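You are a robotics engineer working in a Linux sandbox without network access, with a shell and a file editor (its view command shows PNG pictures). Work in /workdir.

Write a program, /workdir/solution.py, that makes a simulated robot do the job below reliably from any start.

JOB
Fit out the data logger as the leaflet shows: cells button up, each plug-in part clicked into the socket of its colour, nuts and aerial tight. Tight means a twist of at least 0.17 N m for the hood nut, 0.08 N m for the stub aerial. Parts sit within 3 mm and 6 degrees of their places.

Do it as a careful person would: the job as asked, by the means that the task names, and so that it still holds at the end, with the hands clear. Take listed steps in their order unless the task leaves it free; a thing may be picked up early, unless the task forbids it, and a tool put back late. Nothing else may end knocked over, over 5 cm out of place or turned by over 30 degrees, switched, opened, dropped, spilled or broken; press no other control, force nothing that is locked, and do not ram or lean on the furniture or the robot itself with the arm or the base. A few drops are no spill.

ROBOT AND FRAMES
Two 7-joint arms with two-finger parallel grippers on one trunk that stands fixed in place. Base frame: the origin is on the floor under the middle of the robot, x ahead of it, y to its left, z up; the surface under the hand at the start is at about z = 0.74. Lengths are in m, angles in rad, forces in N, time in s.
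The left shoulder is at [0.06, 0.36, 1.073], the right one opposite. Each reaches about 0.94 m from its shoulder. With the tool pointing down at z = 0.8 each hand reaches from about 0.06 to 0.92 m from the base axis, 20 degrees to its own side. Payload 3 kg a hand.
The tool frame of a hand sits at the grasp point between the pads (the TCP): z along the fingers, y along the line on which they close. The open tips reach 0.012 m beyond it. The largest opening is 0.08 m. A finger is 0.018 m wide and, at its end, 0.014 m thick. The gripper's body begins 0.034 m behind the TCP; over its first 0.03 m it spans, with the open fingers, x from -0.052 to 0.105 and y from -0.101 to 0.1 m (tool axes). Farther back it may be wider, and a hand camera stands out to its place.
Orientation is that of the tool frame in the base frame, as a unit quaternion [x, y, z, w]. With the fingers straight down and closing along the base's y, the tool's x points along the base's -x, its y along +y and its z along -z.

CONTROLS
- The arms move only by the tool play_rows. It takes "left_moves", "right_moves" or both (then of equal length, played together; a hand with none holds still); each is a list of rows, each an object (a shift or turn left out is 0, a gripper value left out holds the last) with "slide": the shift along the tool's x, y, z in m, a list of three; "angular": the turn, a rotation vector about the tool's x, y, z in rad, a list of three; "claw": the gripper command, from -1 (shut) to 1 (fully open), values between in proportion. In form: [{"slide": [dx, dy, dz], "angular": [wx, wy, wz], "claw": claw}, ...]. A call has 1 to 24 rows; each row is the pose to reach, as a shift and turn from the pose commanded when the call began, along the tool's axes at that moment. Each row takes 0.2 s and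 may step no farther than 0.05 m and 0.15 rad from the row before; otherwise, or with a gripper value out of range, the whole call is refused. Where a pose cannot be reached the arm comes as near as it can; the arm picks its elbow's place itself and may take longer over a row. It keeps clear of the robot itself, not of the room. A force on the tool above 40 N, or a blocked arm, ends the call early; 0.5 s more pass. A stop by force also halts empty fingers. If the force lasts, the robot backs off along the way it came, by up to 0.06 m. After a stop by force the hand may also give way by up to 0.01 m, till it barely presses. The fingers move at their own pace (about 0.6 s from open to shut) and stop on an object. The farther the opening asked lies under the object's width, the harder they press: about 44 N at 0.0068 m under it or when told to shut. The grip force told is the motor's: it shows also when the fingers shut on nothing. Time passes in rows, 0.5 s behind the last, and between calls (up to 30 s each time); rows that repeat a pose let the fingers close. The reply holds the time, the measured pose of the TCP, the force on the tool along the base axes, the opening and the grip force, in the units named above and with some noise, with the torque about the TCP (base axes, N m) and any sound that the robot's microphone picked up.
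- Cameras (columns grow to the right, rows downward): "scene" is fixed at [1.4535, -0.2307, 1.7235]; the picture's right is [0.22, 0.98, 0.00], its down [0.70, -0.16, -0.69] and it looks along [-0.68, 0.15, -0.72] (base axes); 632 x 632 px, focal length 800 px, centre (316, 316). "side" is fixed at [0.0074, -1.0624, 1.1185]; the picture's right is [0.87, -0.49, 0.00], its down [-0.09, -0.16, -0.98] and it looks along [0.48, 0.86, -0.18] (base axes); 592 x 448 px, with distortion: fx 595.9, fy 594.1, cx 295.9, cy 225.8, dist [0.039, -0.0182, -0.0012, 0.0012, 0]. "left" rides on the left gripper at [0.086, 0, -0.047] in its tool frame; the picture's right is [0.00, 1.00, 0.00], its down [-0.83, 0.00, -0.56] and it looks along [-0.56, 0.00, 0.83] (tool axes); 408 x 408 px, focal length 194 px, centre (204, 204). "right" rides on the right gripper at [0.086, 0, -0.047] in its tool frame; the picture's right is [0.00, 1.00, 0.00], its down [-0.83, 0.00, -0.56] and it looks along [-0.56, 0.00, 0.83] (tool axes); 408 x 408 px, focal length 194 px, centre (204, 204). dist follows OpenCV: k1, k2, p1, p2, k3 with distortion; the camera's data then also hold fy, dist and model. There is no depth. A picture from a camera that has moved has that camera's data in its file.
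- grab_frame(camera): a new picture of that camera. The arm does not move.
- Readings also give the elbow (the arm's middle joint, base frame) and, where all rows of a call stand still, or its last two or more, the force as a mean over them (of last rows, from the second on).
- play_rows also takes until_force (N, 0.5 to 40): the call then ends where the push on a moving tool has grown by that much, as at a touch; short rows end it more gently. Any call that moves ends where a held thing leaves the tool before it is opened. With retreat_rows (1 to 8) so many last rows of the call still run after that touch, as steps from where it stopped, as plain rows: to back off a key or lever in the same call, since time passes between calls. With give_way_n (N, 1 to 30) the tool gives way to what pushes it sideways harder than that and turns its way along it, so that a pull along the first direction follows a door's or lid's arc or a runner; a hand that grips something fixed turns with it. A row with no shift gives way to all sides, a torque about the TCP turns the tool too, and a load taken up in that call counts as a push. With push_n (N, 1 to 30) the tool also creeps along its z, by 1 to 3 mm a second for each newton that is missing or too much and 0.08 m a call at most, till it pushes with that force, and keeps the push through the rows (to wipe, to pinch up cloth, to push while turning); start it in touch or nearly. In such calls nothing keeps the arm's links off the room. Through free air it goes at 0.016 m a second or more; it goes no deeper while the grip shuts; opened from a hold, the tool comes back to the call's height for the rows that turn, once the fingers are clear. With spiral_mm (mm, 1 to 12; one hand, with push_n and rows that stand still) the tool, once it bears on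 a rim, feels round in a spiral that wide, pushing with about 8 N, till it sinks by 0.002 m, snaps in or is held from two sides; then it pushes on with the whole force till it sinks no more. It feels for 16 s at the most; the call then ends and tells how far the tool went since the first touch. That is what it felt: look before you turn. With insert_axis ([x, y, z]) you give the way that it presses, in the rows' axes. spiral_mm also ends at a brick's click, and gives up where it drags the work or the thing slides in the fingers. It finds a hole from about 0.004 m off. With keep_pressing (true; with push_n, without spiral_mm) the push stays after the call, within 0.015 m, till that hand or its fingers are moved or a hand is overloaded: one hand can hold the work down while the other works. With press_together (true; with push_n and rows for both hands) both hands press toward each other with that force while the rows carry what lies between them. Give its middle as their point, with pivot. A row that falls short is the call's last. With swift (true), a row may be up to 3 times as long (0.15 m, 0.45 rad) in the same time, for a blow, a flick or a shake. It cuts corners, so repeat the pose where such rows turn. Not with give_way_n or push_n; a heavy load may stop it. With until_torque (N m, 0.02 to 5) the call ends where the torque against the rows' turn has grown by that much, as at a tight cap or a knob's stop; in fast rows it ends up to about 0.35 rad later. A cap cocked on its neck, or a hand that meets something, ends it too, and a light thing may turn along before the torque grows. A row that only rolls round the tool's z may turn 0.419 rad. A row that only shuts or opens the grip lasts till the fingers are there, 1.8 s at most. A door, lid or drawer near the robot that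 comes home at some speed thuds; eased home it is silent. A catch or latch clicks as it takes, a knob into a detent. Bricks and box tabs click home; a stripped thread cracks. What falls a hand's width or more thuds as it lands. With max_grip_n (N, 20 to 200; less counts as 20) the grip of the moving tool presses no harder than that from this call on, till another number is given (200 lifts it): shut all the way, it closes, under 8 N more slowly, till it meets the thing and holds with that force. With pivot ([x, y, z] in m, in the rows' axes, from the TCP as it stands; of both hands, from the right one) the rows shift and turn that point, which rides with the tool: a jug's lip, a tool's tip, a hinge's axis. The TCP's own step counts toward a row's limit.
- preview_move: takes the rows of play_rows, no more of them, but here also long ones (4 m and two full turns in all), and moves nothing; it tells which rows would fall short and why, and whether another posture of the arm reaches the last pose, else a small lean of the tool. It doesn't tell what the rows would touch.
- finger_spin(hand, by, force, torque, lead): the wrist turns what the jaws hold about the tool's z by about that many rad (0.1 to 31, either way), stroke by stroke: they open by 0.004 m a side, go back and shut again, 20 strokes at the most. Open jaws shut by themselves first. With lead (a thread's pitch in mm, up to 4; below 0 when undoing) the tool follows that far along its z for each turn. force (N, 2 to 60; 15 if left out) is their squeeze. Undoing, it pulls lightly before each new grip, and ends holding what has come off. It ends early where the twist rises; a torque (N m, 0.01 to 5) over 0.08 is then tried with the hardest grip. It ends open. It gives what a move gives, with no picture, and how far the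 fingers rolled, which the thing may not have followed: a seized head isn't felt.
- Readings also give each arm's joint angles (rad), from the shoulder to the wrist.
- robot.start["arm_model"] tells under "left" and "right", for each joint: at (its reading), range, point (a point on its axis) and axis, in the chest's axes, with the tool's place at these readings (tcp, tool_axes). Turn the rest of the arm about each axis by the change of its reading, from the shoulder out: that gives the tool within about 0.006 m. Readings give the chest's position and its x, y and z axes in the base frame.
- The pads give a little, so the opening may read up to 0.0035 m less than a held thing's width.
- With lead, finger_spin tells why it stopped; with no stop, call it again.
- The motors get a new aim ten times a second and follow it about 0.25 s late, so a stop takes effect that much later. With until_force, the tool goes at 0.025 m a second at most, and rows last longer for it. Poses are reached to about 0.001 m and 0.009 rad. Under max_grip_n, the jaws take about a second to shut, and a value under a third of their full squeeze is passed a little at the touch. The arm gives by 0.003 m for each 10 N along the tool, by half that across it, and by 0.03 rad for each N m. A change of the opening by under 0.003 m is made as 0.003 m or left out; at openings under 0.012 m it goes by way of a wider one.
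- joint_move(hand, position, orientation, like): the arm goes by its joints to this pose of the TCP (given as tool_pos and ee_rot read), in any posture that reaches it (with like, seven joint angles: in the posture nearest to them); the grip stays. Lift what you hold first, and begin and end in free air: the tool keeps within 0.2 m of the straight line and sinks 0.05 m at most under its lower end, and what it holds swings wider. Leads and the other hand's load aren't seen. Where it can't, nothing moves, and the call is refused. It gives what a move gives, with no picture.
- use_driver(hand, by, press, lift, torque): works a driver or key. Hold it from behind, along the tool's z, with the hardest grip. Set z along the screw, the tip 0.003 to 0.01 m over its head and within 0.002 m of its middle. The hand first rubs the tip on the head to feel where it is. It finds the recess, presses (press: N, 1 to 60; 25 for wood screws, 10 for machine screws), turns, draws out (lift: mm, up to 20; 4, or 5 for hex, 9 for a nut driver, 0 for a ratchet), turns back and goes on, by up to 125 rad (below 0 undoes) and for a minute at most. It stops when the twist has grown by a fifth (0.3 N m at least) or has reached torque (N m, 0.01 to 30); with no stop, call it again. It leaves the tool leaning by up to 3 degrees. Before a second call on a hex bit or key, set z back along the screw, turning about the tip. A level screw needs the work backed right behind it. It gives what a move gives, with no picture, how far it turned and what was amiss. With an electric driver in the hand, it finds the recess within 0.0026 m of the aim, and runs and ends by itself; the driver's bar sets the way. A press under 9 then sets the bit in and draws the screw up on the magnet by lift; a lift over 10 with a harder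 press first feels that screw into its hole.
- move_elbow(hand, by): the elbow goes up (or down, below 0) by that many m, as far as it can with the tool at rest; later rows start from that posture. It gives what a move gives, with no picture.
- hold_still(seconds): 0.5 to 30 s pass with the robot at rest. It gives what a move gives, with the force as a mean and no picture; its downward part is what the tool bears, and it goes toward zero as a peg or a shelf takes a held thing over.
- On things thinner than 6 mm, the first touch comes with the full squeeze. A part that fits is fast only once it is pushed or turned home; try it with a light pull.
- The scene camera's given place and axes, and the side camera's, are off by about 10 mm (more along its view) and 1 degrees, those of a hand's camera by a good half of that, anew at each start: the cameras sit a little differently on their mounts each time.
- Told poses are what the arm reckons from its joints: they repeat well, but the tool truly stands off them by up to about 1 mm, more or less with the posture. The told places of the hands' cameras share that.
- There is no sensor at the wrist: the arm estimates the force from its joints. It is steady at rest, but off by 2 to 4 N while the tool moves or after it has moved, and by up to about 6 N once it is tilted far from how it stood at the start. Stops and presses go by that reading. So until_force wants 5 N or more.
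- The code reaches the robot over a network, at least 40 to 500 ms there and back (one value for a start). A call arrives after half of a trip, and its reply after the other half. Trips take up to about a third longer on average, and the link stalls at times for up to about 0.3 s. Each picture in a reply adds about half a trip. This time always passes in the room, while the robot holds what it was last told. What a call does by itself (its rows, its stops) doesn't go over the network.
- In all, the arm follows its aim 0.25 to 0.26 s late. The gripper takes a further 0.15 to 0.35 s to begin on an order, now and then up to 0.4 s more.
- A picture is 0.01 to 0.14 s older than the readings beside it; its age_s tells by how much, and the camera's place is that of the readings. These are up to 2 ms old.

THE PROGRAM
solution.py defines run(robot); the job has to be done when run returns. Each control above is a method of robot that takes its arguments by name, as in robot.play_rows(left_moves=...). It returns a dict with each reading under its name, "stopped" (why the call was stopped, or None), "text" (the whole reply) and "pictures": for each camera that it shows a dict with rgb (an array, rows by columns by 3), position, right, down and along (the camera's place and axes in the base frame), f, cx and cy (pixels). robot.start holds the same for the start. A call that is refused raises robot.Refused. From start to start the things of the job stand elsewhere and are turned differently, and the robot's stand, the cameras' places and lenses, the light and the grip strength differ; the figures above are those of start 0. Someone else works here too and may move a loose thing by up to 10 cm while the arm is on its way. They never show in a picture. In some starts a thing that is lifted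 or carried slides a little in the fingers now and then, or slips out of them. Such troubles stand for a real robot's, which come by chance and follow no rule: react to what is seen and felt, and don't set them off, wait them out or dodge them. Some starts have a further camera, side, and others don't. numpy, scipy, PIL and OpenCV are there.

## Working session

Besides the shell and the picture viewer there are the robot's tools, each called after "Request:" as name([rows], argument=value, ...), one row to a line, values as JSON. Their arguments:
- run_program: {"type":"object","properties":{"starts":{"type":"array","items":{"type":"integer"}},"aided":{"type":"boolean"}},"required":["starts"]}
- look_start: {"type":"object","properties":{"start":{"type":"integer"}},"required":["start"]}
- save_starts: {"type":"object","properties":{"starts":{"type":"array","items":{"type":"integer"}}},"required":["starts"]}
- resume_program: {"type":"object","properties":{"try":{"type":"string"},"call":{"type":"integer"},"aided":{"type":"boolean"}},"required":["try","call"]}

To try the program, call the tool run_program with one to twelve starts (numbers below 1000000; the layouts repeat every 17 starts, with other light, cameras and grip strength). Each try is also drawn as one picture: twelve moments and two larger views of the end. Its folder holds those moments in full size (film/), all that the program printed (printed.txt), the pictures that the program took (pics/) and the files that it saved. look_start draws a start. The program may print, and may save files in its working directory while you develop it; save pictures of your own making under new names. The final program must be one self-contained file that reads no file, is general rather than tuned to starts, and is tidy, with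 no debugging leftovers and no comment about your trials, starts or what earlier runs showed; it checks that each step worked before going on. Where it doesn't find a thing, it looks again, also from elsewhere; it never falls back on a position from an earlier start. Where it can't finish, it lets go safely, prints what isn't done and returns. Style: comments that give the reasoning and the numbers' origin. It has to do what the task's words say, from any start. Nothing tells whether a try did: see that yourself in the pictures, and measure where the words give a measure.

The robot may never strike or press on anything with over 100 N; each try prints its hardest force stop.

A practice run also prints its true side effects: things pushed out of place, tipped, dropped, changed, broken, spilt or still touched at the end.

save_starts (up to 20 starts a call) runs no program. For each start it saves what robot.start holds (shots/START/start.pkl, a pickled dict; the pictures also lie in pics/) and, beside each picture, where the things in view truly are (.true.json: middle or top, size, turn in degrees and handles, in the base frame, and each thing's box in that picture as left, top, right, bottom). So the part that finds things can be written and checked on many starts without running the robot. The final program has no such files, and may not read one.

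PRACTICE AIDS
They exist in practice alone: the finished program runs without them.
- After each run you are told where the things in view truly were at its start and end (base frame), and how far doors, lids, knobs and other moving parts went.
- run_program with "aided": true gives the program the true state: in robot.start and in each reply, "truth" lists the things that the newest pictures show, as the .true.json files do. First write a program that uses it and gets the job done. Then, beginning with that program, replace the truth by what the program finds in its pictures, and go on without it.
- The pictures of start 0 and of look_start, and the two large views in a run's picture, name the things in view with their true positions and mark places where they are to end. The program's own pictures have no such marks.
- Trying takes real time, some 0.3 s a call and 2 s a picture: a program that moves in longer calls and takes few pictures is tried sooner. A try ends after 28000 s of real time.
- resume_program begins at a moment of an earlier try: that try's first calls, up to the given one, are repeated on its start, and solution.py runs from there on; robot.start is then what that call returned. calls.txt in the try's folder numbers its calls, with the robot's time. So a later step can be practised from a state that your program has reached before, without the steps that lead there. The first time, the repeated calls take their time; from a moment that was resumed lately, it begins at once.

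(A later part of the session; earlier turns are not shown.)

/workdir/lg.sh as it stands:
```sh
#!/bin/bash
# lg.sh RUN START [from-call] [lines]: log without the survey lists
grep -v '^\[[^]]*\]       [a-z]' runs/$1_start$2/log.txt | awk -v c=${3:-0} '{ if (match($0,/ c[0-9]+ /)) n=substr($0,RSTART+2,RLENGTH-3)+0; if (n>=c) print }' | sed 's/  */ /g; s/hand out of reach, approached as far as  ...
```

```bash
cd /workdir; cat src/h_plans.py; cat devwrap.py
```

```text
# ---------------------------------------------------------------- planning grasps

MARGINS = np.array([1.5, 3, 5, 10]) * MM
# What a plan is charged for clearing none, one, ... or all of the margins.
CROWDING = (np.inf, 3, 1, 0.3, 0)
EXCHANGE = np.array([0.42, 0.0, 0.87])   # between the shoulders, where both wrists move freely


@lru_cache(maxsize=None)
def hand_points(opening):
    """Points over the front and sides of the hand, at an opening in whole millimetres."""
    solids = hand_shape(10 * opening).solids + HAND_BACK.solids
    skin = [row[:3] for solid in solids
            for row in solid.skin(3 * MM if solid.radius < 20 * MM else 8 * MM) if row[5] > -0.5]
    return np.vstack([skin, *(solid.corners for solid in solids)])


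def hand_at(pose, opening):
    return carry(pose, hand_points(round(opening / MM)))


class Room:
    """Where a hand may go: everything on the table, grown by each of MARGINS.

    Hands come and go straight up and down, so a pose that is clear has a clear way to it.
    """

    def __init__(self, kit, things):
        pieces = pieces_of(things) + [carry(kit, ASIDE.corners)]
        self.maps = [HeightMap(kit, pieces, margin) for margin in MARGINS]

    def crowding(self, points):
        cleared = itertools.takewhile(lambda heights: heights.air(points) > 1 * MM, self.maps)
        return CROWDING[len(list(cleared))]

    def lift(self, points):
        """How far the points have to rise to be well clear; below 0 if they are."""
        return 8 * MM - self.maps[-1].air(points)


def awkwardness(arm, pose):
    """What a pose costs an arm: turning its wrist far, and reaching into the other's side."""
    across = -arm.side * pose[1, 3]
    joints = arm.solve(pose) if across < 0.27 else None
    if joints is None:
        return np.inf
    return 0.15 * abs(joints[6] + 0.4) + 6 * max(0, across - 0.05) + max(0, 1.1 - joints[3])


class Grasp:
    """A way to take hold of a part; hold is the part's pose in the tool frame afterwards."""

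    def __init__(self, part, pose, width, opening, hold, cost):
        self.part, self.pose, self.hold, self.cost = part, pose, hold, cost
        self.width, self.opening = width, opening


def closings(part, widths):
    """The part's axes that pads can close along, if it were turned so; with the width there."""
    pose, kind = part.pose, part.kind
    if not kind.is_round:
        spins = [pose]
    elif abs(pose[2, 2]) > 0.95:
        spins = [pose @ spin(angle * Z) for angle in np.arange(0, 180, 15) * DEG]
    else:
        spins = [frame(pose[:3, 3], np.transpose([level := unit(np.cross(Z, pose[:3, 2])),
                                                  np.cross(pose[:3, 2], level), pose[:3, 2]]))]
    for spun, index, sign in itertools.product(spins, range(3), (1, -1)):
        if widths[index] and abs(spun[2, index]) < 0.72:
            yield spun, sign * spun[:3, index], widths[index]


def grasps(part, role, room):
    """The grasps in a role that the room leaves free, cheapest first."""
    kind, found = part.kind, []
    if role == "fit" and part.pose[2, 2] < np.cos(10 * DEG):
        return found
    # Leaning gives reach and room. The camera keeps the hand from leaning far to its side, and a
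    # lean across the jaws turns the part with it, which only the board may need.
    pitches = (0, 15, -15, 30, -25, 40) if role != "fit" or kind is BOARD else (0,)
    rolls = (0, 5, -5, 10, -10) if kind is BOARD else (0,)
    # How far beyond the TCP the part lies: best in the pads' groove, but the tips must clear the floor.
    depths = {0: 0, 1.5: 0.5} if role == "fit" or kind.is_large else {
        3: 0, 5.5: 0.1, 7.4: 0.3, 9: 2}
    sideways = (0, 4, -4) if role == "move" and not kind.is_large else (0,)
    for point, widths in kind.holds[role]:
        for (pose, closing, width), pitch, roll in itertools.product(closings(part, widths), pitches, rolls):
            axes = (turn((heading(closing) - 90 * DEG) * Z) @ turn(pitch * DEG * Y)
                    @ turn(roll * DEG * X) @ DOWN)
            # The pads square the part up as they close.
            squared = axes.T @ swing(closing, axes[:, 1]) @ pose[:3, :3]
            axis, best = squared[:, 2], None
            if role == "give" and axis[2] < -0.3:
                continue
            # A hand that closes on the foot must pass the wider body above it.
            widest = width + 4 * MM * (role == "give" and not kind.is_round)
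            for (depth, charge), aside, play in itertools.product(depths.items(), sideways, (9, 5)):
                cost = (charge + abs(pitch) / 30 + abs(roll) / 5 + abs(aside) / 8 + 0.7 * (play < 9)
                        + 8 * abs(point[1]) + 0.5 * (width == widths[2]))
                if best is not None and cost >= best.cost:
                    continue
                at = np.array([aside, 0, depth]) * MM
                if role == "give":
                    at += axis * (FINGER_HALF * abs(axis[0]) + FINGER_REACH * max(axis[2], 0) - at @ axis)
                hand, opening = frame(carry(pose, point) - axes @ at, axes), widest + play * MM
                cost += room.crowding(hand_at(hand, opening)) if opening <= WIDEST else np.inf
                if cost < (best.cost if best else np.inf):
                    best = Grasp(part, hand, width, opening, frame(at - squared @ point, squared), cost)
            found += [best] * (best is not None)
    return sorted(found, key=lambda grasp: grasp.cost)


def clears_part(grasp):
    """Whether the open hand stays off the very part that it is to take."""
    points = hand_at(inverse(grasp.part.pose) @ grasp.pose, grasp.opening)
    return grasp.part.shape.gap(points).min() > 0.7 * MM


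def seatings(kind, seat):
    """The poses in which a part sits rightly in its seat."""
    step = 15 if kind.is_round else 360 if kind is BOARD else 180
    return [seat @ spin(angle * DEG * Z) for angle in range(0, 360, step)]


def placing(arm, kind, hold, width, seat, room):
    """The cheapest way for a hand with this hold to seat its part: (cost, the part's pose)."""
    options = [(room.crowding(hand_at(pose @ inverse(hold), width + 6 * MM)), pose)
               for pose in seatings(kind, seat)]
    options = [(cost + awkwardness(arm, pose @ inverse(hold)), pose) for cost, pose in options if cost < np.inf]
    return min(options, key=lambda option: option[0], default=(np.inf, None))


def hands_gap(giver_opening, relative, taker_opening):
    """The least gap between the hands while the taker comes in along its fingers."""
    points = np.vstack([hand_at(relative @ shift(z=-back * MM), taker_opening) for back in (0, 12, 30)])
    points = points[np.linalg.norm(points, axis=1) < 0.17]
    return min(hand_shape(10 * round(giver_opening / MM)).gap(points).min(), HAND_BACK.gap(points).min())


class Handover:
    """Where the giver offers a part, and the grasp with which the taker takes it there."""

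    def __init__(self, offer, grasp):
        self.offer, self.grasp = offer, grasp


def handover(giver, kind, hold, width, seat, room):
    """Plans how a part held by its foot passes to the other hand; None if it can't."""
    taker, best = giver.rig.other(giver), None
    point, widths = kind.holds["fit"][0]
    firm = widths.max()
    for angle in np.arange(0, 360, 90 if kind.is_round else 180) * DEG:
        taken = inverse(frame(point, turn(angle * Z) @ DOWN))
        relative = hold @ inverse(taken)
        gap = hands_gap(width, relative, firm + 12 * MM)
        if gap < 2.5 * MM:
            continue
        cost = 1 + max(0, 6 - gap / MM) / 4 + placing(taker, kind, taken, firm, seat, room)[0]
        # The hands point toward each other along y, and as far downward as they can.
        level = swing(Z - relative[:3, 2], -giver.side * Y)
        options = [turn(roll * Y) @ level for roll in np.arange(0, 360, 15) * DEG]
        for axes in sorted(options, key=lambda axes: axes[2] @ (Z + relative[:3, 2] - 0.1 * X))[:8]:
            offer = frame(EXCHANGE, axes)
            points = np.vstack([hand_at(offer, width), hand_at(offer @ relative, firm)])
            offer[2, 3] += max(0, room.lift(points) + 10 * MM)
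            total = cost + awkwardness(giver, offer) + awkwardness(taker, offer @ relative)
            if total < (best.grasp.cost if best else np.inf):
                best = Handover(offer, Grasp(None, offer @ relative, firm, firm + 12 * MM, taken, total))
                break
    return best


class Plan:
    """Which arm takes a part, how, and what for: to "fit" it, to "give" it or to "move" it."""

    def __init__(self, arm, grasp, role, cost):
        self.arm, self.grasp, self.role, self.cost = arm, grasp, role, cost


def best_plan(arms, part, roles, room, seat):
    """The cheapest plan for a part; roles maps each that may be used to what is charged for it."""
    best, kind = None, part.kind
    for role, charge in roles.items():
        sequels = {}
        for grasp, arm in itertools.product(grasps(part, role, room), arms):
            cost = charge + grasp.cost
            if best and cost >= best.cost:
                break
            cost += awkwardness(arm, grasp.pose)
            if cost >= (best.cost if best else np.inf) or not clears_part(grasp):
                continue
            key = arm, np.round(grasp.hold[:3] / (0.05, 0.05, 0.05, 4 * MM)).astype(int).tobytes()
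            if key not in sequels and role != "move":
                task = arm, kind, grasp.hold, grasp.width, seat, room
                passing = handover(*task) if role == "give" else None
                sequels[key] = placing(*task)[0] if role == "fit" else passing.grasp.cost if passing else np.inf
            cost += sequels.get(key, 0)
            if cost < (best.cost if best else np.inf):
                best = Plan(arm, grasp, role, cost)
    return best


def parking(arm, part, kit, room):
    """Where to put the held part down: in front of the mat, clear of the rest, in both arms' reach."""
    kind, hold = part.kind, arm.hold
    attitude = levelled(kind, frame(axes=(arm.pose @ hold)[:3, :3]))
    ring = [35 * MM * turn(angle * Z) @ X for angle in np.arange(0, 360, 45) * DEG] + [np.zeros(3)]
    # The board keeps its way round. A lying part is best taken again with its head to the front left.
    lead, wish = (X, 0) if abs(attitude[2, 2]) > 0.7 else (Z, 45 * DEG)
    first = wish - heading(attitude[:3, :3] @ lead)
    spots = [np.array([kit[0, 3] - back, y, 0]) for back in (0.19, 0.24, 0.29) for y in np.arange(-0.18, 0.23, 0.03)]
    for spot, more in itertools.product(sorted(spots, key=lambda s: np.hypot(s[0] - 0.46, s[1] - 0.05)),
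                                        (0, 30, -30, 60, -60, 90, -90, 135, -135, 180)):
        pose = frame(spot) @ spin((first + more * DEG) * Z) @ attitude
        pose[2, 3] += kit[2, 3] - MAT_THICKNESS - carry(pose, kind.shape.corners)[:, 2].min()
        around = carry(pose, kind.shape.bulk) + np.array(ring)[:, None]
        hand = pose @ inverse(hold)
        if (room.maps[0].air(around.reshape(-1, 3)) > -1 * MM and awkwardness(arm, hand) < np.inf
                and room.crowding(hand_at(shift(z=3 * MM) @ hand, arm.width + 10 * MM)) < 1):
            return pose
    raise Trouble(f"there is no free place for the {part.name}")


# ================= development harness (not part of the final program)
import pickle, time as _time, traceback, os
np.set_printoptions(precision=1, suppress=True, linewidth=200)
class _D: robot=None; truth=None; log=None; calls=0; job=None; pics=0; t=0; rec=[]
def L(*a): print(f'[{_D.t:6.1f} c{_D.calls} p{_D.pics}]',*a,file=_D.log,flush=True)
_KN={'lithium cell':CELL,'desiccant canister':CANISTER,'blade fuse':MODULES[2],'memory module':MODULES[1],'radio module':MODULES[0],'hood nut':NUT,'circuit board':BOARD,'logger hood':HOOD}
def _err(p):
    if not _D.truth or not hasattr(p,'kind'): return ''
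    c=[t for t in _D.truth if _KN.get(t['name']) is p.kind or (t['name']=='terminal plug' and p.kind in PLUGS)]
    if not c: return ''
    mid=carry(p.pose,p.shape.middle); t=min(c,key=lambda t:np.linalg.norm(t['centre']-mid))
    return f" ERR {(mid-t['centre'])*1000} tilt {angle_between(p.pose[:3,2],Z)/DEG:.0f}/{t['tilt']}"
def _d6(d): return np.r_[d[:3]*1000,d[3:]/DEG]
class _Proxy:
    def __init__(s,r): s._r=r; s.start=r.start; s.Refused=r.Refused
    def __getattr__(s,n):
        f=getattr(s._r,n)
        def g(**k):
            _D.calls+=1
            try: r=f(**k)
            except s._r.Refused as e: L('REFUSED',n,str(e)[:300]); L('   args',k); pickle.dump((n,str(e)),_D.recf); raise
            rr={a:b for a,b in r.items() if a not in('pictures',)}
            if n=='grab_frame':
                _D.pics+=1; _D.truth=r.get('truth')
                rr['pictures']={c:{**p,'rgb':cv2.imencode('.png',np.asarray(p['rgb']))[1]} for c,p in r['pictures'].items() if c==k['camera']}
            else: _D.t=r['time_s']
            _D.rec.append((n,rr)); pickle.dump((n,rr),_D.recf); _D.recf.flush()
            extra=[l for l in r['text'].split('\n') if any(w in l for w in('heard','went since','rolled','felt','short','note'))]
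            opts={a:b for a,b in k.items() if not a.endswith('_moves') and a not in('seconds','camera','max_grip_n','insert_axis','position','orientation','like')}
            if r['stopped'] or extra or (opts and list(opts) not in(['until_force'],['hand'])):
                h=k.get('hand') or ('left' if 'left_moves' in k else 'right')
                L('   call',n,opts,'->',r['stopped'],extra,np.array(r[h+'_tool_pos'])*1000,'F',r[h+'_contact_force'],'w',r[h+'_width'])
            return r
        return g
def _wrap(cls,name,after=None,before=None):
    f=getattr(cls,name)
    def g(self,*a,**k):
        pre=before(self,*a,**k) if before else None
        try: r=f(self,*a,**k)
        except Trouble as e:
            if not getattr(e,'seen',0): e.seen=1; L('TROUBLE in',name,':',e)
            raise
        if after: after(self,r,pre,*a,**k)
        return r
    setattr(cls,name,g)
def _pl(p):
    if p.arm is None: return 'NONE'
    g=p.grasp; l,y=lean_and_yaw(g.pose)
    return f'{g.part.name} {p.arm.name} {p.role} cost {p.cost:.1f}/{g.cost:.1f} yaw {y/DEG:.0f} lean {np.linalg.norm(l)/DEG:.0f} w {g.width*1000:.0f}/{g.opening*1000:.0f} at {g.pose[:3,3]*1000}'
def _pp(p): return f'{p.name} {p.place*1000} q {getattr(p,"quality",0):.2f}{_err(p)}'
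_wrap(Search,'track',lambda s,r,pre,p,sh,tu,axes=np.eye(3),least=0:L('   track',p.name,'moved',_d6(np.kron(np.eye(2),axes).T@difference(p.pose,pre)),f'q {p.quality:.2f}',_err(p)),lambda s,p,*a,**k:p.pose)
_wrap(Workshop,'inspect',lambda s,r,pre,p:L('  inspect',len(r),_pp(p),'moved',round(distance(pre,p.pose)*1000,1)),lambda s,p:p.pose)
_wrap(Workshop,'survey',lambda s,r,pre,*a:[L('  survey missing',[k.name for k in s.missing()])]+[L('     ',f'{p.name} {p.place*1000} tilt {angle_between(p.pose[:3,2],Z)/DEG:.0f} q {p.quality:.2f}') for p in s.loose if p not in pre],lambda s,*a:list(s.loose))
_wrap(Job,'recover',lambda s,r,pre:L('  recovered',[_pp(p) for p in s.loose if p not in pre]),lambda s:list(s.loose))
_wrap(Workshop,'calibrate',lambda s,r,pre,a:L('  calibrate',a.name,len(r),difference(a.mount,a.told_mount)*1000,s.base.place*1000))
_wrap(Job,'pick',lambda s,r,pre,a,g,v:L('  picked w',a.width),lambda s,a,g,v:L('  pick',_pl(_D.plans.get(id(g)))))
_D.plans={}
_wrap(Job,'plan',lambda s,r,pre,*a:_D.plans.__setitem__(id(r.grasp),r))
_wrap(Job,'hand_over',lambda s,r,pre,*a:L('  handed over w',r.width))
_wrap(Job,'park',lambda s,r,pre,a:L('  parked',_pp(s.loose[-1])))
_wrap(Job,'press',lambda s,r,pre,a,st,seat:L('  press: before',pre,'after',((a.pose@a.hold)[:3,3]-seat[:3,3])*1000),lambda s,a,st,seat:((a.pose@a.hold)[:3,3]-seat[:3,3])*1000)
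_wrap(Job,'confirm',lambda s,r,pre,a,p,st,seat,cl:L('  FITTED',st.name,'click' if cl else ''))
for _n in('fit','tighten','fetch','travel'): _wrap(Job if _n!='travel' else Workshop,_n)
_KINDS=[s.kind for s in STEPS]
def _snap(j):
    L('STEP',j.todo[0].name,f'cpu {_time.process_time():.0f}')
    st=dict(base=j.base.pose,todo=len(j.todo),loose=[(_KINDS.index(p.kind),p.pose,p.moves) for p in j.loose],fitted=[(_KINDS.index(p.kind),p.pose,0) for p in j.fitted],
            arms=[{k:v for k,v in a.__dict__.items() if k not in('rig','held')} for a in j.arms],calls=_D.calls,reading={k:v for k,v in j.rig.reading.items() if k!='pictures'})
    pickle.dump(st,open(f'state{_D.calls:04}.pkl','wb'))
_wrap(Job,'advance',None,_snap)
def _restore(robot,st):
    j=Job.__new__(Job); j.rig=Rig.__new__(Rig); j.rig.robot=robot; j.rig.reading=st['reading']; j.arms=j.rig.arms=[Arm.__new__(Arm) for _ in range(2)]
    for a,d in zip(j.arms,st['arms']): a.__dict__.update(d); a.rig=j.rig; a.held=None
    j.base=Thing(BASE,st['base']); j.todo=list(STEPS[len(STEPS)-st['todo']:]); j.doubted=j.last_seen=None; j.lost=[]; j.rig.clicks=0
    def mk(i,p,m): q=Part(_KINDS[i],p); q.moves=m; return q
    j.loose=[mk(*x) for x in st['loose']]; j.fitted=[mk(*x) for x in st['fitted']]
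    return j
# development: a step that fails three times is skipped, so that one try shows more
def _persist(self,action):
    bad=0; shaken=False
    for _ in range(12):
        try:
            if shaken: shaken=self.recover()
            if action(): return
        except Trouble as trouble:
            if not getattr(trouble,'seen',0): L('TROUBLE',trouble)
            bad+=1; _D.bad+=1; shaken=True
            if bad==3 or _D.bad>9: break
    L('SKIPPED',self.todo[0].name); print('SKIPPED',self.todo[0].name)
    if _D.bad>9 or self.todo[0].kind in (BOARD,HOOD) or action==self.secure_board: raise Trouble('dev stop')
    self.let_go()
    k=self.todo[0].kind
    if k not in self.missing():
        p=[p for p in self.loose if p.kind is k][0]; self.loose.remove(p); self.fitted.append(p)
_D.bad=0
Job.persist=_persist
_run=run
def run(robot):
    _D.log=open('log.txt','w'); _D.recf=open('rec.pkl','wb')
    pickle.dump({k:v for k,v in robot.start.items()},_D.recf)
    robot=_Proxy(robot)
    try:
        if robot.start.get('time_s',1)>0:
            st=pickle.load(open('/workdir/resume.pkl','rb')); _D.calls=st['calls']; j=_restore(robot,st)
            j.rig.call('hold_still',seconds=0.5)
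            if os.path.exists('/workdir/hook.py'): exec(open('/workdir/hook.py').read(),globals(),dict(j=j))
            else:
                try: j.finish()
                except Trouble as e: print('gave up',e)
                for a in j.arms: j.rest(a)
        else: _run(robot)
    except BaseException:
        L(traceback.format_exc()); print('CRASH',traceback.format_exc()[-300:])
    L('END',f'cpu {_time.process_time():.0f}')
```

```bash
cd /workdir; sed -n 1,270p src/i_job.py
```

```text
# ---------------------------------------------------------------- the job

class Step:
    """One part to fit: its seat in its host's frame (mm), and how far above that it first may touch."""

    def __init__(self, kind, host, place, entry, yaw=0, name=None):
        self.kind, self.host, self.entry, self.name = kind, host, entry * MM, name or kind.name
        self.seat = frame(np.array(place) * MM, turn(yaw * DEG * Z))


# In the leaflet's order. The base's floor is 8 mm high, its rails 20 mm, the hood's top 73 mm.
STEPS = ([Step(CELL, None, (*at, 34), 14, name=f"cell {i + 1}") for i, at in enumerate(CUPS)]
         + [Step(CANISTER, None, (*RING, 26), 11), Step(BOARD, None, (-32, 0, 20), 6)]
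         + [Step(kind, BOARD, (SOCKET_X, SOCKETS[kind.colour][0],
                               SOCKET_TOP - TONGUE - kind.shape.corners[:, 2].min() / MM), TONGUE, 90)
            for kind in PLUGS + MODULES]
         + [Step(HOOD, None, (0, 0, 8), 15)]
         + [Step(NUT, None, (*at, 83.5), 12, name=f"nut {i + 1}") for i, at in enumerate(STUDS)]
         + [Step(AERIAL, HOOD, (0, 0, 82.4 + 33), 10)])
# The twist to reach in N m: half as much again as asked for, since the wrist only estimates it.
TWISTS = {NUT: 0.25, AERIAL: 0.12}


class Workshop:
    """What the robot knows of the table, and how it looks and moves there."""

    def __init__(self, robot):
        self.rig = Rig(robot)
        self.arms = self.rig.arms
        self.base = None
        self.todo = list(STEPS)
        self.loose, self.fitted = [], []
        self.lost = []          # parts that were not where they were thought to be
        self.last_seen = None   # the place of the part that was handled or lost last

    @property
    def kit(self):
        return self.base.pose

    def things(self, without=()):
        """Everything that stands on the table."""
        fixed = [Thing(shape, self.kit) for shape in (HOLDERS, RACK, LEAFLET)]
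        return [thing for thing in [self.base, *fixed, *self.fitted, *self.loose] if thing not in without]

    def room(self, without=()):
        return Room(self.kit, self.things(without))

    def search(self, views, sought=(), also=()):
        known = self.things(sought)
        floors = [carry(self.kit, solid.corners) for solid in BASE.solids[:1] + RACK.solids]
        floors += [part.pieces()[0] for part in known if isinstance(part, Part) and part.kind.is_large]
        return Search(views, self.kit, known + list(also), HeightMap(self.kit, floors))

    # ------------------------------------------------------------ moving

    def travel(self, arm, goal, opening=None):
        """Goes up, across and down to the goal, high enough to clear everything on the way."""
        other = self.rig.other(arm)
        nearest = max(other.side * arm.pose[1, 3], other.side * goal[1, 3])
        if not other.held and other.side * other.pose[1, 3] < min(nearest + 0.36, 0.45):
            self.rest(other)
        self.carry_over(arm, goal, opening)

    def route(self, arm, goal, opening, spare):
        """The ends of a swing, so high above the hand and the goal that its whole arc is clear."""
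        ends, room = [arm.pose, goal], self.room()
        points = hand_at(np.eye(4), max(arm.width, opening or 0))
        if arm.held:
            points = np.vstack([points, carry(arm.hold, arm.held.shape.bulk)])
        shares = np.linspace(0, 1, 40)
        for _ in range(8):
            first, last = (arm.solve(end) for end in ends)
            if last is None:
                break
            postures = np.linspace(arm.read("joint angles") if first is None else first, last, len(shares))
            lifts = spare + np.array([room.lift(carry(arm.forward(joints)[0], points)) for joints in postures])
            if lifts.max() < 0:
                return ends
            # Each end rises by what is missing near it.
            ends = [shift(z=np.max((lifts + 4 * MM) * np.minimum(2 * near, 1), initial=0)) @ end
                    for end, near in zip(ends, (1 - shares, shares))]
        raise NoWay(f"the {arm.name} arm has no clear way")

    def carry_over(self, arm, goal, opening=None):
        """Rises, swings across and sinks; tries higher up if the robot refuses the swing."""
        for spare in (0, 40 * MM, 90 * MM):
            first, last = self.route(arm, goal, opening, spare)
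            if distance(first, arm.pose) > 1 * MM:
                arm.move(first)
            if opening:
                arm.open(opening)
            try:
                if not is_near(last, arm.pose, 2 * MM):
                    arm.swing_to(last)
            except NoWay:
                continue
            if distance(last, goal) > 1 * MM:
                arm.feel_to(goal)
            return
        raise NoWay(f"the {arm.name} arm's move was refused")

    def rest(self, arm):
        self.carry_over(arm, hand_pose((0.34, 0.47 * arm.side, 0.98)), None if arm.held else WIDEST)

    # ------------------------------------------------------------ looking

    def look(self, arm):
        self.rig.call("hold_still", seconds=0.5)   # the arm is still settling when a move returns
        return View(arm, self.rig.robot.grab_frame(camera=arm.name)["pictures"][arm.name])

    def view_of(self, arm, target, eye, yaw=None):
        """Looks at the target from the eye, or from nearer the shoulder where that can't be."""
        room = self.room()
        yaws = np.arange(-180, 180, 30) * DEG if yaw is None else [yaw]
        now = arm.wound_yaw(arm.pose)
        for retreat in np.arange(0, 0.3, 0.03):
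            options = []
            for turned, pitch in itertools.product(yaws, np.array([30, 15, 0, -15, -30]) * DEG):
                pose = hand_pose((0, 0, 0), turned, pitch)
                pose[:3, 3] = eye + retreat * unit(arm.shoulder - eye) - (pose @ arm.mount)[:3, 3]
                x, y, depth = carry(inverse(pose @ arm.mount), target)
                # The fingers fill the picture from 0.3 of the focal length below its middle.
                if abs(x) < 0.65 * depth and -0.7 * depth < y < 0.12 * depth:
                    cost = np.hypot(x, y + 0.2 * depth) / depth + abs(pitch) + abs(arm.wound_yaw(pose) - now)
                    options.append((cost, pose))
            for _, pose in sorted(options, key=lambda option: option[0]):
                if room.lift(hand_at(pose, WIDEST)) < -8 * MM and awkwardness(arm, pose) < np.inf:
                    try:
                        self.travel(arm, pose, WIDEST)
                    except NoWay:
                        break
                    return [self.look(arm)]
        return []

    def find_base(self):
        """Finds the base roughly: from where the hands are, or else from above other places."""
        for place in (None, (0.55, 0.1), (0.55, 0.3), (0.4, 0.0), (0.65, 0.2)):
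            for arm in self.arms:
                if place:
                    arm.swing_to(hand_pose((place[0], arm.side * (place[1] + 0.15), 1.07), pitch=10 * DEG))
                match, pose = rough_kit(self.look(arm))
                if match > 0.35:   # the base gives 0.4 to 0.7, other things 0.25 at most
                    self.base = Thing(BASE, pose)
                    return
        raise Trouble("the logger's base is nowhere to be seen")

    def calibrate(self, arm):
        """Finds how the camera truly sits on the hand, from views of the base with the wrist turned."""
        for height in (0.22, 0.25, 0.28):
            views = []
            for yaw in np.array([-100, -50, 50, 0]) * DEG * arm.side:
                middle = self.base.place
                views += self.view_of(arm, middle, middle + height * Z - 0.07 * turn(yaw * Z) @ X, yaw)
            if len(views) >= 3:
                rough_mount(arm, views)
                match, pose = max(map(rough_kit, views), key=lambda found: found[0])
                base = Thing(BASE, pose)
                if match > 0.35 and fit_mount(arm, base, views) < 0.6:
                    self.base = base
                    return views
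        raise Trouble(f"the {arm.name} camera can't be calibrated")

    def tour(self, arm, stops, jitter=0.0):
        """Views of places given in the kit's frame."""
        targets = [carry(self.kit, (x + jitter, y + jitter, 0)) for x, y in stops]
        return [view for target in targets
                for view in self.view_of(arm, target, target + (-0.08 + 2 * jitter, 0, 0.23), 0)]

    def missing(self):
        """The kinds of the parts that are still to fit and not known to be anywhere."""
        kinds = [step.kind for step in self.todo]
        for part in self.loose + [arm.held for arm in self.arms if arm.held]:
            kinds.remove(part.kind)
        return kinds

    def survey(self, views=()):
        """Looks all over the table for the missing parts; then farther round, and from elsewhere."""
        left, right = self.arms
        views = list(views)
        for jitter in (0, 0.04, -0.04):
            if not self.missing():
                return
            views += self.tour(left, [(0.05, 0.3), (-0.05, 0.24), (0.1, 0.03), (-0.17, 0.05)], jitter)
            views += self.tour(right, [(-0.13, -0.18), (0.02, -0.18), (0.17, -0.2), (0.17, -0.36),
                                       (0.02, -0.37), (-0.13, -0.37)], jitter)
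            if jitter:
                views += self.tour(right, [(-0.27, -0.4), (-0.27, -0.18), (0, -0.04)], jitter)
                views += self.tour(left, [(0, 0.1), (-0.27, 0.1), (-0.22, 0.3)], jitter)
            middle = carry(self.kit, (-0.03, -0.04, 0))
            self.loose += self.search(views).find(self.missing(), middle, (0.32, 0.47), self.lost)
            views = views[-6:]
        if self.missing():
            self.lost.clear()   # one of them may have been there after all

    def look_round(self, target, scale):
        """Views of a place from three sides, at so many times the nearest useful distance."""
        arm = self.arms[int(target[1] < 0)]
        return [view for offset in ((-0.06, 0.06, 0.125), (0.03, 0, 0.135), (-0.06, -0.06, 0.125))
                for view in self.view_of(arm, target, target + scale * np.array(offset))]

    def lose(self, part, why):
        """Strikes a part off the known ones; gives the trouble to raise."""
        if part in self.loose:
            self.loose.remove(part)
        self.lost.append(part)
        self.last_seen = part.place
        return Trouble(f"the {part.name} {why}")

    def inspect(self, part):
        """Takes a close look at a part and its neighbours; gives the views."""
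        target = carry(part.pose, part.kind.sign.middle)
        views = self.look_round(target, 1.6 if part.kind.is_large else 1)
        near = [part] + [other for other in self.loose if other is not part and not other.kind.is_large
                         and distance(other.pose, part.pose) < 70 * MM]
        search = self.search(views, near)
        found = search.find([other.kind for other in near], target, 90 * MM)
        unseen = []
        for other in near:
            same = [new for new in found if new.kind is other.kind]
            if same:
                new = min(same, key=lambda new: distance(new.pose, other.pose))
                found.remove(new)
                other.pose, other.quality = new.pose, new.quality
            else:
                unseen.append(other)
        # A part in a cup or a socket is mostly hidden, which only tracking allows for.
        if part in unseen and not self.search(views, [part]).track(part, 2, 3, least=1.5 * PRESENT):
            raise self.lose(part, "is not where it was")
        return views


class Job(Workshop):
    """Carries out the steps."""

    def __init__(self, robot):
        super().__init__(robot)
        self.doubted = None   # where a last look lately failed to see a part

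    def run(self):
        self.find_base()
        self.survey([view for arm in self.arms for view in self.calibrate(arm)])
        self.persist(self.secure_board)
        self.finish()

    def finish(self):
        while self.todo:
            self.persist(self.advance)
            self.todo.pop(0)

    def persist(self, action):
        """Repeats an action until it is through, with a fresh look after every trouble."""
        shaken = False
        for _ in range(12):
            try:
                if shaken:
                    shaken = self.recover()
                if action():
                    return
            except Trouble as trouble:
                print(f"{self.todo[0].name}: {trouble}")
                shaken = True
        raise Trouble("too many attempts have failed")

    def recover(self):
        """Empties the hands and looks for what is missing, first where it was last seen."""
        self.let_go()
        if self.missing() and self.last_seen is not None:
            views = self.look_round(self.last_seen, 1.8)
```

```bash
cd /workdir; sed -n 270,520p src/i_job.py
```

```text
            views = self.look_round(self.last_seen, 1.8)
            self.loose += self.search(views).find(self.missing(), self.last_seen, 0.15, self.lost)
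        self.survey()

    def let_go(self):
        for arm in self.arms:
            if arm.held:
                self.park(arm)

    def seat_of(self, step):
        host = next((part for part in self.fitted if part.kind is step.host), self.base)
        return host, host.pose @ step.seat

    def candidates(self, kind):
        parts = [part for part in self.loose if part.kind is kind]
        if not parts:
            raise Trouble(f"no {kind.name} is to be seen")
        return parts

    def secure_board(self):
        """Brings the board nearer if, once the cells stand in the way, no hand could take it."""
        board = self.candidates(BOARD)[0]
        *before, step = STEPS[:[step.kind for step in STEPS].index(BOARD) + 1]
        gone = [part for part in self.loose if part.kind in (CELL, CANISTER, BOARD)]
        room = Room(self.kit, self.things(gone) + [Part(s.kind, self.kit @ s.seat) for s in before])
        plan = best_plan(self.arms, board, {"fit": 0}, room, self.kit @ step.seat)
        if plan is None or plan.grasp.cost > 3.5:
            self.fetch(board)
            return False
        return True

    def advance(self):
        """Works on the next step; tells whether its part is fitted now."""
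        step = self.todo[0]
        strays = [part for part in self.loose
                  if BASE.solids[0].gap(carry(inverse(self.kit), part.place) * (1, 1, 0)) < 10 * MM]
        if strays:
            part = strays[0]
        else:
            parts = self.candidates(step.kind)
            part = parts[0] if len(parts) == 1 else min(parts, key=lambda p: self.plan(p, step).cost)
        arm = self.fetch(part, step if part.kind is step.kind else None)
        if arm:
            self.fit(arm, step)
        return bool(arm)

    # ------------------------------------------------------------ taking parts

    def plan(self, part, step, without=()):
        """The cheapest plan to fit a part in a step, or, failing that, to move it to a better place."""
        roles = {"fit": 0, "give": 0, "move": 4 + 4 * part.moves} if step else {"move": 0}
        seat = step and self.seat_of(step)[1]
        plan = best_plan(self.arms, part, roles, self.room([part, *without]), seat)
        return plan or Plan(None, None, None, np.inf)

    def in_the_way(self, part, step, cost):
        """The neighbour that had best be moved first, if any."""
        near = sorted((other for other in self.loose if other is not part and not other.moves
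                       and not other.kind.is_large and distance(other.pose, part.pose) < 0.13),
                      key=lambda other: distance(other.pose, part.pose))[:6]
        options = [(self.plan(other, None).cost + 4, other) for other in near]
        totals = [effort + self.plan(part, step, [other]).cost if effort < cost else np.inf
                  for effort, other in options]
        if min(totals, default=np.inf) < cost:
            return near[np.argmin(totals)]
        return next((other for effort, other in options if effort < np.inf == cost), None)

    def fetch(self, part, step=None):
        """Gives the arm that holds the part ready to fit; None where a part was only moved."""
        views = self.inspect(part)
        plan = self.plan(part, step)
        neighbour = self.in_the_way(part, step, plan.cost) if plan.cost > 7 else None
        if neighbour:
            views, plan = self.inspect(neighbour), self.plan(neighbour, None)
        if plan.arm is None:
            raise Trouble(f"no hand can get at the {part.name}")
        self.pick(plan.arm, plan.grasp, views)
        if plan.role == "move":
            self.park(plan.arm)
            return None
        return self.hand_over(plan.arm, step) if plan.role == "give" else plan.arm

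    def pick(self, arm, grasp, views):
        part = grasp.part
        on_part, self.last_seen = inverse(part.pose) @ grasp.pose, part.place
        self.travel(arm, shift(z=40 * MM) @ grasp.pose, grasp.opening)
        # A last look shows whether someone has moved the part, and this posture's own small error.
        last, before = self.look(arm), part.pose
        search = self.search([last], [part])
        if not search.track(part, (2, 2, 0.4), (0.1, 0.1, 3)) or distance(part.pose, before) > 4 * MM:
            part.pose = before
            if self.doubted is None or distance(self.doubted, before) > 3 * MM:
                self.doubted = before
                self.loose.remove(part)
                raise Trouble(f"the {part.name} seems to have moved")
        else:
            fit_edges(part, [*views, last], leeway((2, 2, 0.3), (0.1, 0.1, 3)), search.known, (1.5,))
        goal = part.pose @ on_part
        goal[2, 3] = grasp.pose[2, 3]
        # The arm's own error is the same along one line, so the second move takes it out.
        arm.move(shift(z=22 * MM) @ goal, speed=0.06)
        arm.feel_to(goal)
        self.close_on(arm, grasp)
        self.loose.remove(part)
        arm.take(part, grasp.hold)
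        arm.move(shift(z=25 * MM) @ arm.pose, speed=0.06)

    def close_on(self, arm, grasp):
        arm.shut()
        # The pads give, and a round part sinks into their groove.
        if not -4 * MM < arm.width - grasp.width < 3 * MM:
            width = arm.width
            arm.open(grasp.opening)
            raise Trouble(f"the fingers closed to {width / MM:.0f} mm, not {grasp.width / MM:.0f} mm")

    def check_hold(self, arm, views, also=()):
        """Measures how the part sits in the fingers, where it may have slid or swivelled."""
        part, tool = arm.held, arm.pose
        search = self.search(views, also=also)
        for swivel in (3 if part.kind.is_large else 8, 0.3):
            part.pose = tool @ arm.hold
            search.track(part, (1.5, 0.2, 3), (0.3, swivel, 0.3), tool[:3, :3])
            hold = inverse(tool) @ part.pose
            if np.linalg.norm(difference(hold, arm.hold)[3:]) > (1.5 if part.kind.is_large else 5) * DEG:
                break
        arm.hold = hold

    def hand_over(self, giver, step):
        """Passes a part held by its foot to the other hand, which takes it by its head."""
        part, taker = giver.held, self.rig.other(giver)
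        plan = handover(giver, part.kind, giver.hold, giver.width, self.seat_of(step)[1], self.room())
        if plan is None:
            raise Trouble(f"the {part.name} can't be handed over as it is held")
        grasp = plan.grasp
        self.travel(giver, plan.offer)
        ready = grasp.pose @ shift(z=-45 * MM)
        self.carry_over(taker, shift(y=taker.side * 0.09) @ ready, grasp.opening)
        taker.move(ready)
        try:
            views = [self.look(giver), self.look(taker)]
            self.check_hold(giver, views, [view.hand for view in views])
            goal = giver.pose @ giver.hold @ inverse(grasp.hold)
            if hands_gap(giver.width, inverse(giver.pose) @ goal, grasp.opening) < 1 * MM:
                raise Trouble(f"the {part.name} has slid too far to be handed over")
            taker.move(goal @ shift(z=-22 * MM), speed=0.06)
            taker.feel_to(goal)
            self.close_on(taker, grasp)
            giver.open(giver.width + 18 * MM)
            taker.take(part, grasp.hold)
        finally:
            taker.move(taker.pose @ shift(z=-50 * MM), speed=0.1)
            giver.move(shift(y=giver.side * 0.1) @ giver.pose)
        return taker

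    def park(self, arm):
        """Puts the held part down on a free place."""
        part = arm.held
        self.travel(arm, shift(z=30 * MM) @ parking(arm, part, self.kit, self.room()) @ inverse(arm.hold))
        self.check_hold(arm, [self.look(arm)])
        goal = parking(arm, part, self.kit, self.room()) @ inverse(arm.hold)
        self.travel(arm, shift(z=12 * MM) @ goal)
        arm.move(shift(z=-3 * MM) @ goal, until_force=TOUCH)
        part.pose, part.moves = arm.pose @ arm.hold, part.moves + 1
        self.release(arm)
        self.loose.append(part)

    def release(self, arm):
        arm.open(arm.width + 10 * MM)
        arm.withdraw()

    # ------------------------------------------------------------ fitting parts

    def fit(self, arm, step):
        part, (host, seat) = arm.held, self.seat_of(step)
        _, pose = placing(arm, part.kind, arm.hold, arm.width, seat, self.room())
        if pose is None:
            raise Trouble(f"the hand has no room to fit the {part.name}")
        self.travel(arm, shift(z=step.entry + 16 * MM) @ pose @ inverse(arm.hold))
        view = self.look(arm)
        self.check_hold(arm, [view])
        # Seen from this very posture, the host is off by the same millimetre as the hand.
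        seen = Thing(host.shape, host.pose)
        fit_edges(seen, [view], leeway((1, 1, 0.3), (0.05, 0.05, 0.4)), [part, *self.things([host])])
        pose = seen.pose @ inverse(host.pose) @ pose
        goal = pose @ inverse(arm.hold)
        arm.move(shift(z=step.entry + 6 * MM) @ goal, speed=0.04)
        clicks, self.last_seen = self.rig.clicks, seat[:3, 3]
        try:
            arm.move(shift(z=-1 * MM) @ goal, until_force=TOUCH)
            self.press(arm, step, pose)
            if part.kind in TWISTS:
                self.tighten(arm, part)
        finally:
            self.release(arm)
        self.confirm(arm, part, step, pose, self.rig.clicks > clicks)

    def press(self, arm, step, seat):
        """Feels for the hole if the part stands on its rim, and pushes the part home."""
        kind = step.kind
        height = (arm.pose @ arm.hold)[2, 3] - seat[2, 3]
        down = (-arm.pose[2, :3]).tolist()
        force = 10 if kind in TWISTS else 15 if kind.is_large else 28
        if height > step.entry - 3 * MM:
            arm.play([{}] * 8, push_n=force, spiral_mm=4, insert_axis=down)
        elif kind not in TWISTS:
            arm.play([{}] * 12, push_n=force, insert_axis=down)

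    def tighten(self, arm, part):
        """Turns a nut or the aerial until the twist rises, and once more to see that it stays."""
        arm.held, stops = None, 0
        for _ in range(6):
            reply = self.rig.call("finger_spin", hand=arm.name, by=31, force=20,
                                  torque=TWISTS[part.kind], lead=1.0)
            stops = stops + 1 if "torque asked" in (reply["stopped"] or "") else 0
            if stops == 2:
                return
        raise Trouble(f"the {part.name} doesn't get tight")

    def confirm(self, arm, part, step, seat, clicked):
        """Looks whether the part sits in its seat, and books it as fitted if so."""
        kind, views = part.kind, [self.look(arm)]
        if kind.is_large:
            middle = carry(seat, kind.sign.middle)
            for side in (1, -1):
                views += self.view_of(arm, middle, middle + (-0.08, side * 0.06, 0.19))
        part.pose = seat
        if not self.search(views).track(part, (1, 1, 5), 1 if kind.is_large else (2, 2, 1)):
            raise Trouble(f"the {part.name} is not in its place")
        *aside, above = part.place - seat[:3, 3]
        tilt = angle_between(part.pose[:3, 2], seat[:3, 2])
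        # One view gives the height to 1.5 mm; a click tells more.
        if np.hypot(*aside) > 3 * MM or above > (4 if clicked else 2.5) * MM or tilt > 5 * DEG:
            self.loose.append(part)
            raise Trouble(f"the {part.name} is not home")
        part.pose = frame((*part.place[:2], seat[2, 3]), swing(part.pose[:3, 2], Z) @ part.pose[:3, :3])
        self.fitted.append(part)


def run(robot):
    job = Job(robot)
    try:
        job.run()
    except (Trouble, robot.Refused) as trouble:
        print(f"Giving up, as {trouble}. Not done: {', '.join(step.name for step in job.todo)}.")
    for action in (job.let_go, *(lambda arm=arm: job.rest(arm) for arm in job.arms)):
        try:
            if job.base:
                action()
        except (Trouble, robot.Refused) as trouble:
            print(f"While clearing the hands: {trouble}")
```

```bash
cd /workdir; pkill -f mon.txt; W=260 ./lg.sh 015 5 655 75
```

```text
[1226.3 c655 p131] inspect 3 radio module [417.7 58.2 745.1] q 0.19 ERR [-0.3 0.2 -0.9] tilt 90/90 moved 2.9
[1226.3 c655 p131] pick radio module right give cost 3.8/2.0 yaw 45 lean 0 w 20/33 at [403.5 44. 754.1]
[1239.2 c660 p132] track radio module moved [ 1.3 0.8 0.1 -0. 0. -1.1] q 0.10 ERR [ 1. 1. -0.8] tilt 90/90
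[1239.2 c660 p132] TROUBLE in pick : the radio module seems to have moved
[1258.5 c671 p135] survey missing []
[1258.5 c671 p135] recovered ['radio module [417.8 57.7 745.5] q 0.26 ERR [-0.2 -0.3 -0.5] tilt 90/90']
[1258.5 c671 p135] STEP radio module cpu 100
[1271.8 c680 p138] inspect 3 radio module [417.4 58.1 745.3] q 0.21 ERR [-0.6 0.1 -0.7] tilt 90/90 moved 0.5
[1271.8 c680 p138] pick radio module right give cost 3.8/2.0 yaw 45 lean 0 w 20/33 at [403.3 43.8 754.3]
[1284.0 c685 p139] track radio module moved [ 1.5 1.3 0.1 -0. 0. -0.7] q 0.09 ERR [ 0.9 1.3 -0.6] tilt 90/90
[1292.4 c689 p139] picked w 0.019
[1307.7 c697 p141] track radio module moved [-0.2 -0. -0.6 -0. 3.1 0.1] q 0.53 ERR [ 0.5 -1.5 -0.7] tilt 48/45
[1307.7 c697 p141] track radio module moved [-1.1 0.2 -0.7 0. 0.2 -0. ] q 0.46 ERR [ 0.3 -1. 0. ] tilt 45/45
[1318.7 c703 p141] handed over w 0.0119
[1330.0 c708 p142] track radio module moved [-0.5 0. 0.5 0.1 -0.6 0. ] q 0.55 ERR [ 0.1 -0.5 -0.4] tilt 1/1
[1330.0 c708 p142] track radio module moved [-0.3 0. 0.5 0.2 -0.2 0. ] q 0.55 ERR [ 0. -0.3 -0.4] tilt 0/1
[1334.1 c710 p142] call play_rows {'until_force': 8} -> stopped in row 2 (left hand): the force on the tool changed by as much as was asked; the commanded pose now lies on the row's line, as far along as the tool got [] [573.6 19.4 804.6] F [-0.8, -4.1, -1.5] 
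[1338.2 c711 p142] call play_rows {'push_n': 28, 'spiral_mm': 4} -> stopped in row 8 (left hand): it sank and bears again, or is held from two sides; the commanded pose is now the measured one ['the left tool went since the first touch: [-0.0014, 0.0, -0.0081]
[1338.2 c711 p142] press: before [-0. -0.3 7.8] after [-1.3 -0.7 -0.2]
[1342.4 c715 p143] track radio module moved [-0.9 -1. -0.2 -0.5 -1. -0.3] q 0.39 ERR [ 0.7 -0.5 -0.3] tilt 1/0
[1342.4 c715 p143] FITTED radio module click
[1342.4 c715 p143] STEP memory module cpu 103
[1360.7 c726 p146] inspect 3 memory module [ 389.2 -251.6 745.3] q 0.44 ERR [ 0.2 0.4 -0.7] tilt 90/90 moved 0.3
[1360.7 c726 p146] pick memory module right give cost 3.9/2.0 yaw 78 lean 0 w 14/27 at [ 385.4 -269.3 754.3]
[1368.4 c730 p147] track memory module moved [ 0.1 0.4 -0.1 -0. 0. -0. ] q 0.08 ERR [ 0.3 0.8 -0.8] tilt 90/90
[1368.4 c730 p147] TROUBLE in pick : the memory module seems to have moved
[1383.6 c740 p150] survey missing []
[1383.6 c740 p150] recovered ['memory module [ 389.3 -252.1 745.1] q 0.40 ERR [ 0.3 -0.1 -0.9] tilt 90/90']
[1383.6 c740 p150] STEP memory module cpu 106
[1396.8 c749 p153] inspect 3 memory module [ 389. -251.7 745.5] q 0.46 ERR [ 0. 0.3 -0.5] tilt 90/90 moved 0.6
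[1396.8 c749 p153] pick memory module right give cost 3.9/2.0 yaw 78 lean 0 w 14/27 at [ 385.2 -269.4 754.5]
[1404.2 c753 p154] track memory module moved [ 0.3 0.4 -0.1 -0. 0. 0.1] q 0.10 ERR [ 0.3 0.7 -0.6] tilt 90/90
[1411.3 c757 p154] picked w 0.0126
[1425.3 c765 p156] track memory module moved [-0.4 0. -0.4 0. 1.2 -0. ] q 0.48 ERR [-0.7 -0.9 0.2] tilt 46/45
[1425.3 c765 p156] track memory module moved [-0.9 0.1 -0.4 0.1 0. -0. ] q 0.47 ERR [-0.7 -0.5 0.5] tilt 45/45
[1436.0 c771 p156] handed over w 0.0119
[1449.8 c778 p157] track memory module moved [ 0.7 -0. 0.5 -0.1 -0.6 0.1] q 0.52 ERR [-0.1 0.4 0.4] tilt 1/0
[1449.8 c778 p157] track memory module moved [ 1. -0.1 0.4 -0.1 -0.1 0.1] q 0.51 ERR [-0.1 0.6 0.5] tilt 0/0
[1453.8 c780 p157] call play_rows {'until_force': 8} -> stopped in row 2 (left hand): the force on the tool changed by as much as was asked; the commanded pose now lies on the row's line, as far along as the tool got [] [572.6 46. 803.8] F [-0.6, -2.5, 0.7] w 
[1462.2 c781 p157] call play_rows {'push_n': 28, 'spiral_mm': 4} -> stopped in row 8 (left hand): it sank and bears again, or is held from two sides; the commanded pose is now the measured one ['the left tool went since the first touch: [-0.0025, 0.0012, -0.00
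[1462.2 c781 p157] press: before [-0. -0.4 7.8] after [-2.2 0.9 5.8]
[1466.8 c785 p158] track memory module moved [-1.8 0. -0.1 0.2 -1.4 0.4] q 0.50 ERR [ 0.8 0.5 -6. ] tilt 1/1
[1466.8 c785 p158] FITTED memory module 
[1466.8 c785 p158] STEP fuse cpu 108
[1490.1 c799 p161] inspect 3 fuse [ 563.1 -101.4 755.7] q 0.55 ERR [-0.9 -0.4 -0.3] tilt 90/90 moved 0.6
[1490.1 c799 p161] pick fuse right move cost 10.2/6.2 yaw 45 lean 0 w 13/18 at [ 557.3 -107.2 764.7]
[1497.6 c803 p162] track fuse moved [ 0. -0.2 -0. 0. -0. 0.1] q 0.52 ERR [-0.9 -0.6 -0.4] tilt 90/90
[1504.8 c807 p162] picked w 0.0122
[1514.4 c812 p163] track fuse moved [-0.9 -0.2 0.2 -0. 4.1 -0.1] q 0.53 ERR [-0.3 -0.6 -0.8] tilt 86/90
[1514.4 c812 p163] track fuse moved [-1.9 -0.2 0.6 -0. 0. -0.1] q 0.51 ERR [-1. -1.3 -1.2] tilt 90/90
[1518.2 c814 p163] call play_rows {'until_force': 8} -> stopped in row 2 (right hand): the force on the tool changed by as much as was asked; the commanded pose now lies on the row's line, as far along as the tool got [] [427.3 66.6 754.2] F [1.2, -1.5, -0.2] 
[1520.9 c816 p163] parked fuse [420. 59.6 744.6] q 0.51 ERR [ -0. -0.4 -31.4] tilt 90/90
[1520.9 c816 p163] STEP fuse cpu 111
[1539.1 c827 p166] inspect 3 fuse [421.4 60.9 745.8] q 0.52 ERR [-0.6 -0.1 -0.2] tilt 90/90 moved 2.2
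[1539.1 c827 p166] pick fuse right give cost 2.3/0.3 yaw 45 lean 0 w 8/21 at [412.1 51.6 753.2]
[1550.0 c832 p167] track fuse moved [-0.7 -0.4 -0. 0. -0. -0.2] q 0.37 ERR [-1.3 -0.6 -0.2] tilt 90/90
[1557.7 c836 p167] picked w 0.0071
[1573.2 c844 p169] track fuse moved [-0.5 -0.1 -0.9 0. 2.2 -0. ] q 0.53 ERR [ 0. -0.8 -0.1] tilt 47/45
[1573.2 c844 p169] track fuse moved [-0.4 0. -0.6 0. 0. 0. ] q 0.53 ERR [-0. -0.8 -0.4] tilt 45/45
[1584.2 c850 p169] handed over w 0.0112
[1598.2 c857 p170] track fuse moved [-1.9 0. 0.7 0. -2.2 -0.1] q 0.54 ERR [ 0.3 -1.3 -1.3] tilt 2/1
[1598.2 c857 p170] track fuse moved [-1.7 -0. 0.6 0.1 -0. -0. ] q 0.52 ERR [ 0.3 -1.2 -1.2] tilt 0/1
[1602.2 c859 p170] call play_rows {'until_force': 8} -> stopped in row 2 (left hand): the force on the tool changed by as much as was asked; the commanded pose now lies on the row's line, as far along as the tool got [] [574.1 72.4 804.4] F [1.1, -3.1, -0.7] w
[1606.3 c860 p170] call play_rows {'push_n': 28, 'spiral_mm': 4} -> stopped in row 8 (left hand): it sank and bears again, or is held from two sides; the commanded pose is now the measured one ['the left tool went since the first touch: [-0.0019, 0.0006, -0.00
[1606.3 c860 p170] press: before [1. 0.3 7.6] after [-1.2 0.6 -0.3]
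[1610.5 c864 p171] track fuse moved [-0.6 0.3 -0.9 -0.9 -1.3 -0.3] q 0.57 ERR [ 0.5 -1.3 -2.2] tilt 2/2
[1610.5 c864 p171] FITTED fuse click
[1610.5 c864 p171] STEP hood cpu 113
[1625.5 c874 p174] inspect 3 hood [661.3 357.5 750.4] q 0.48 ERR [ 0.3 -0.4 -0.4] tilt 0/0 moved 0.6
[1625.5 c874 p174] pick hood left fit cost 0.2/0.0 yaw -6 lean 0 w 24/33 at [661.3 357.7 829.9]
[1632.1 c878 p175] track hood moved [ 0.1 0.5 -0.2 -0. -0.1 -0. ] q 0.39 ERR [ 0.4 0.1 -0.6] tilt 0/0
[1639.5 c882 p175] picked w 0.0258
[1648.8 c887 p176] track hood moved [-1.3 -0.1 0.7 -0. -0.4 0.1] q 0.30 ERR [-0.4 -1.5 -0.4] tilt 0/0
[1648.8 c887 p176] track hood moved [-0.6 0.2 0.3 0. -0.2 0.4] q 0.29 ERR [-0.1 -0.9 -0. ] tilt 0/0
[1653.5 c889 p176] call play_rows {'until_force': 8} -> stopped in row 2 (left hand): the force on the tool changed by as much as was asked; the commanded pose now lies on the row's line, as far along as the tool got [] [609.5 90.2 840.5] F [0.0, -2.5, -5.2] w
```

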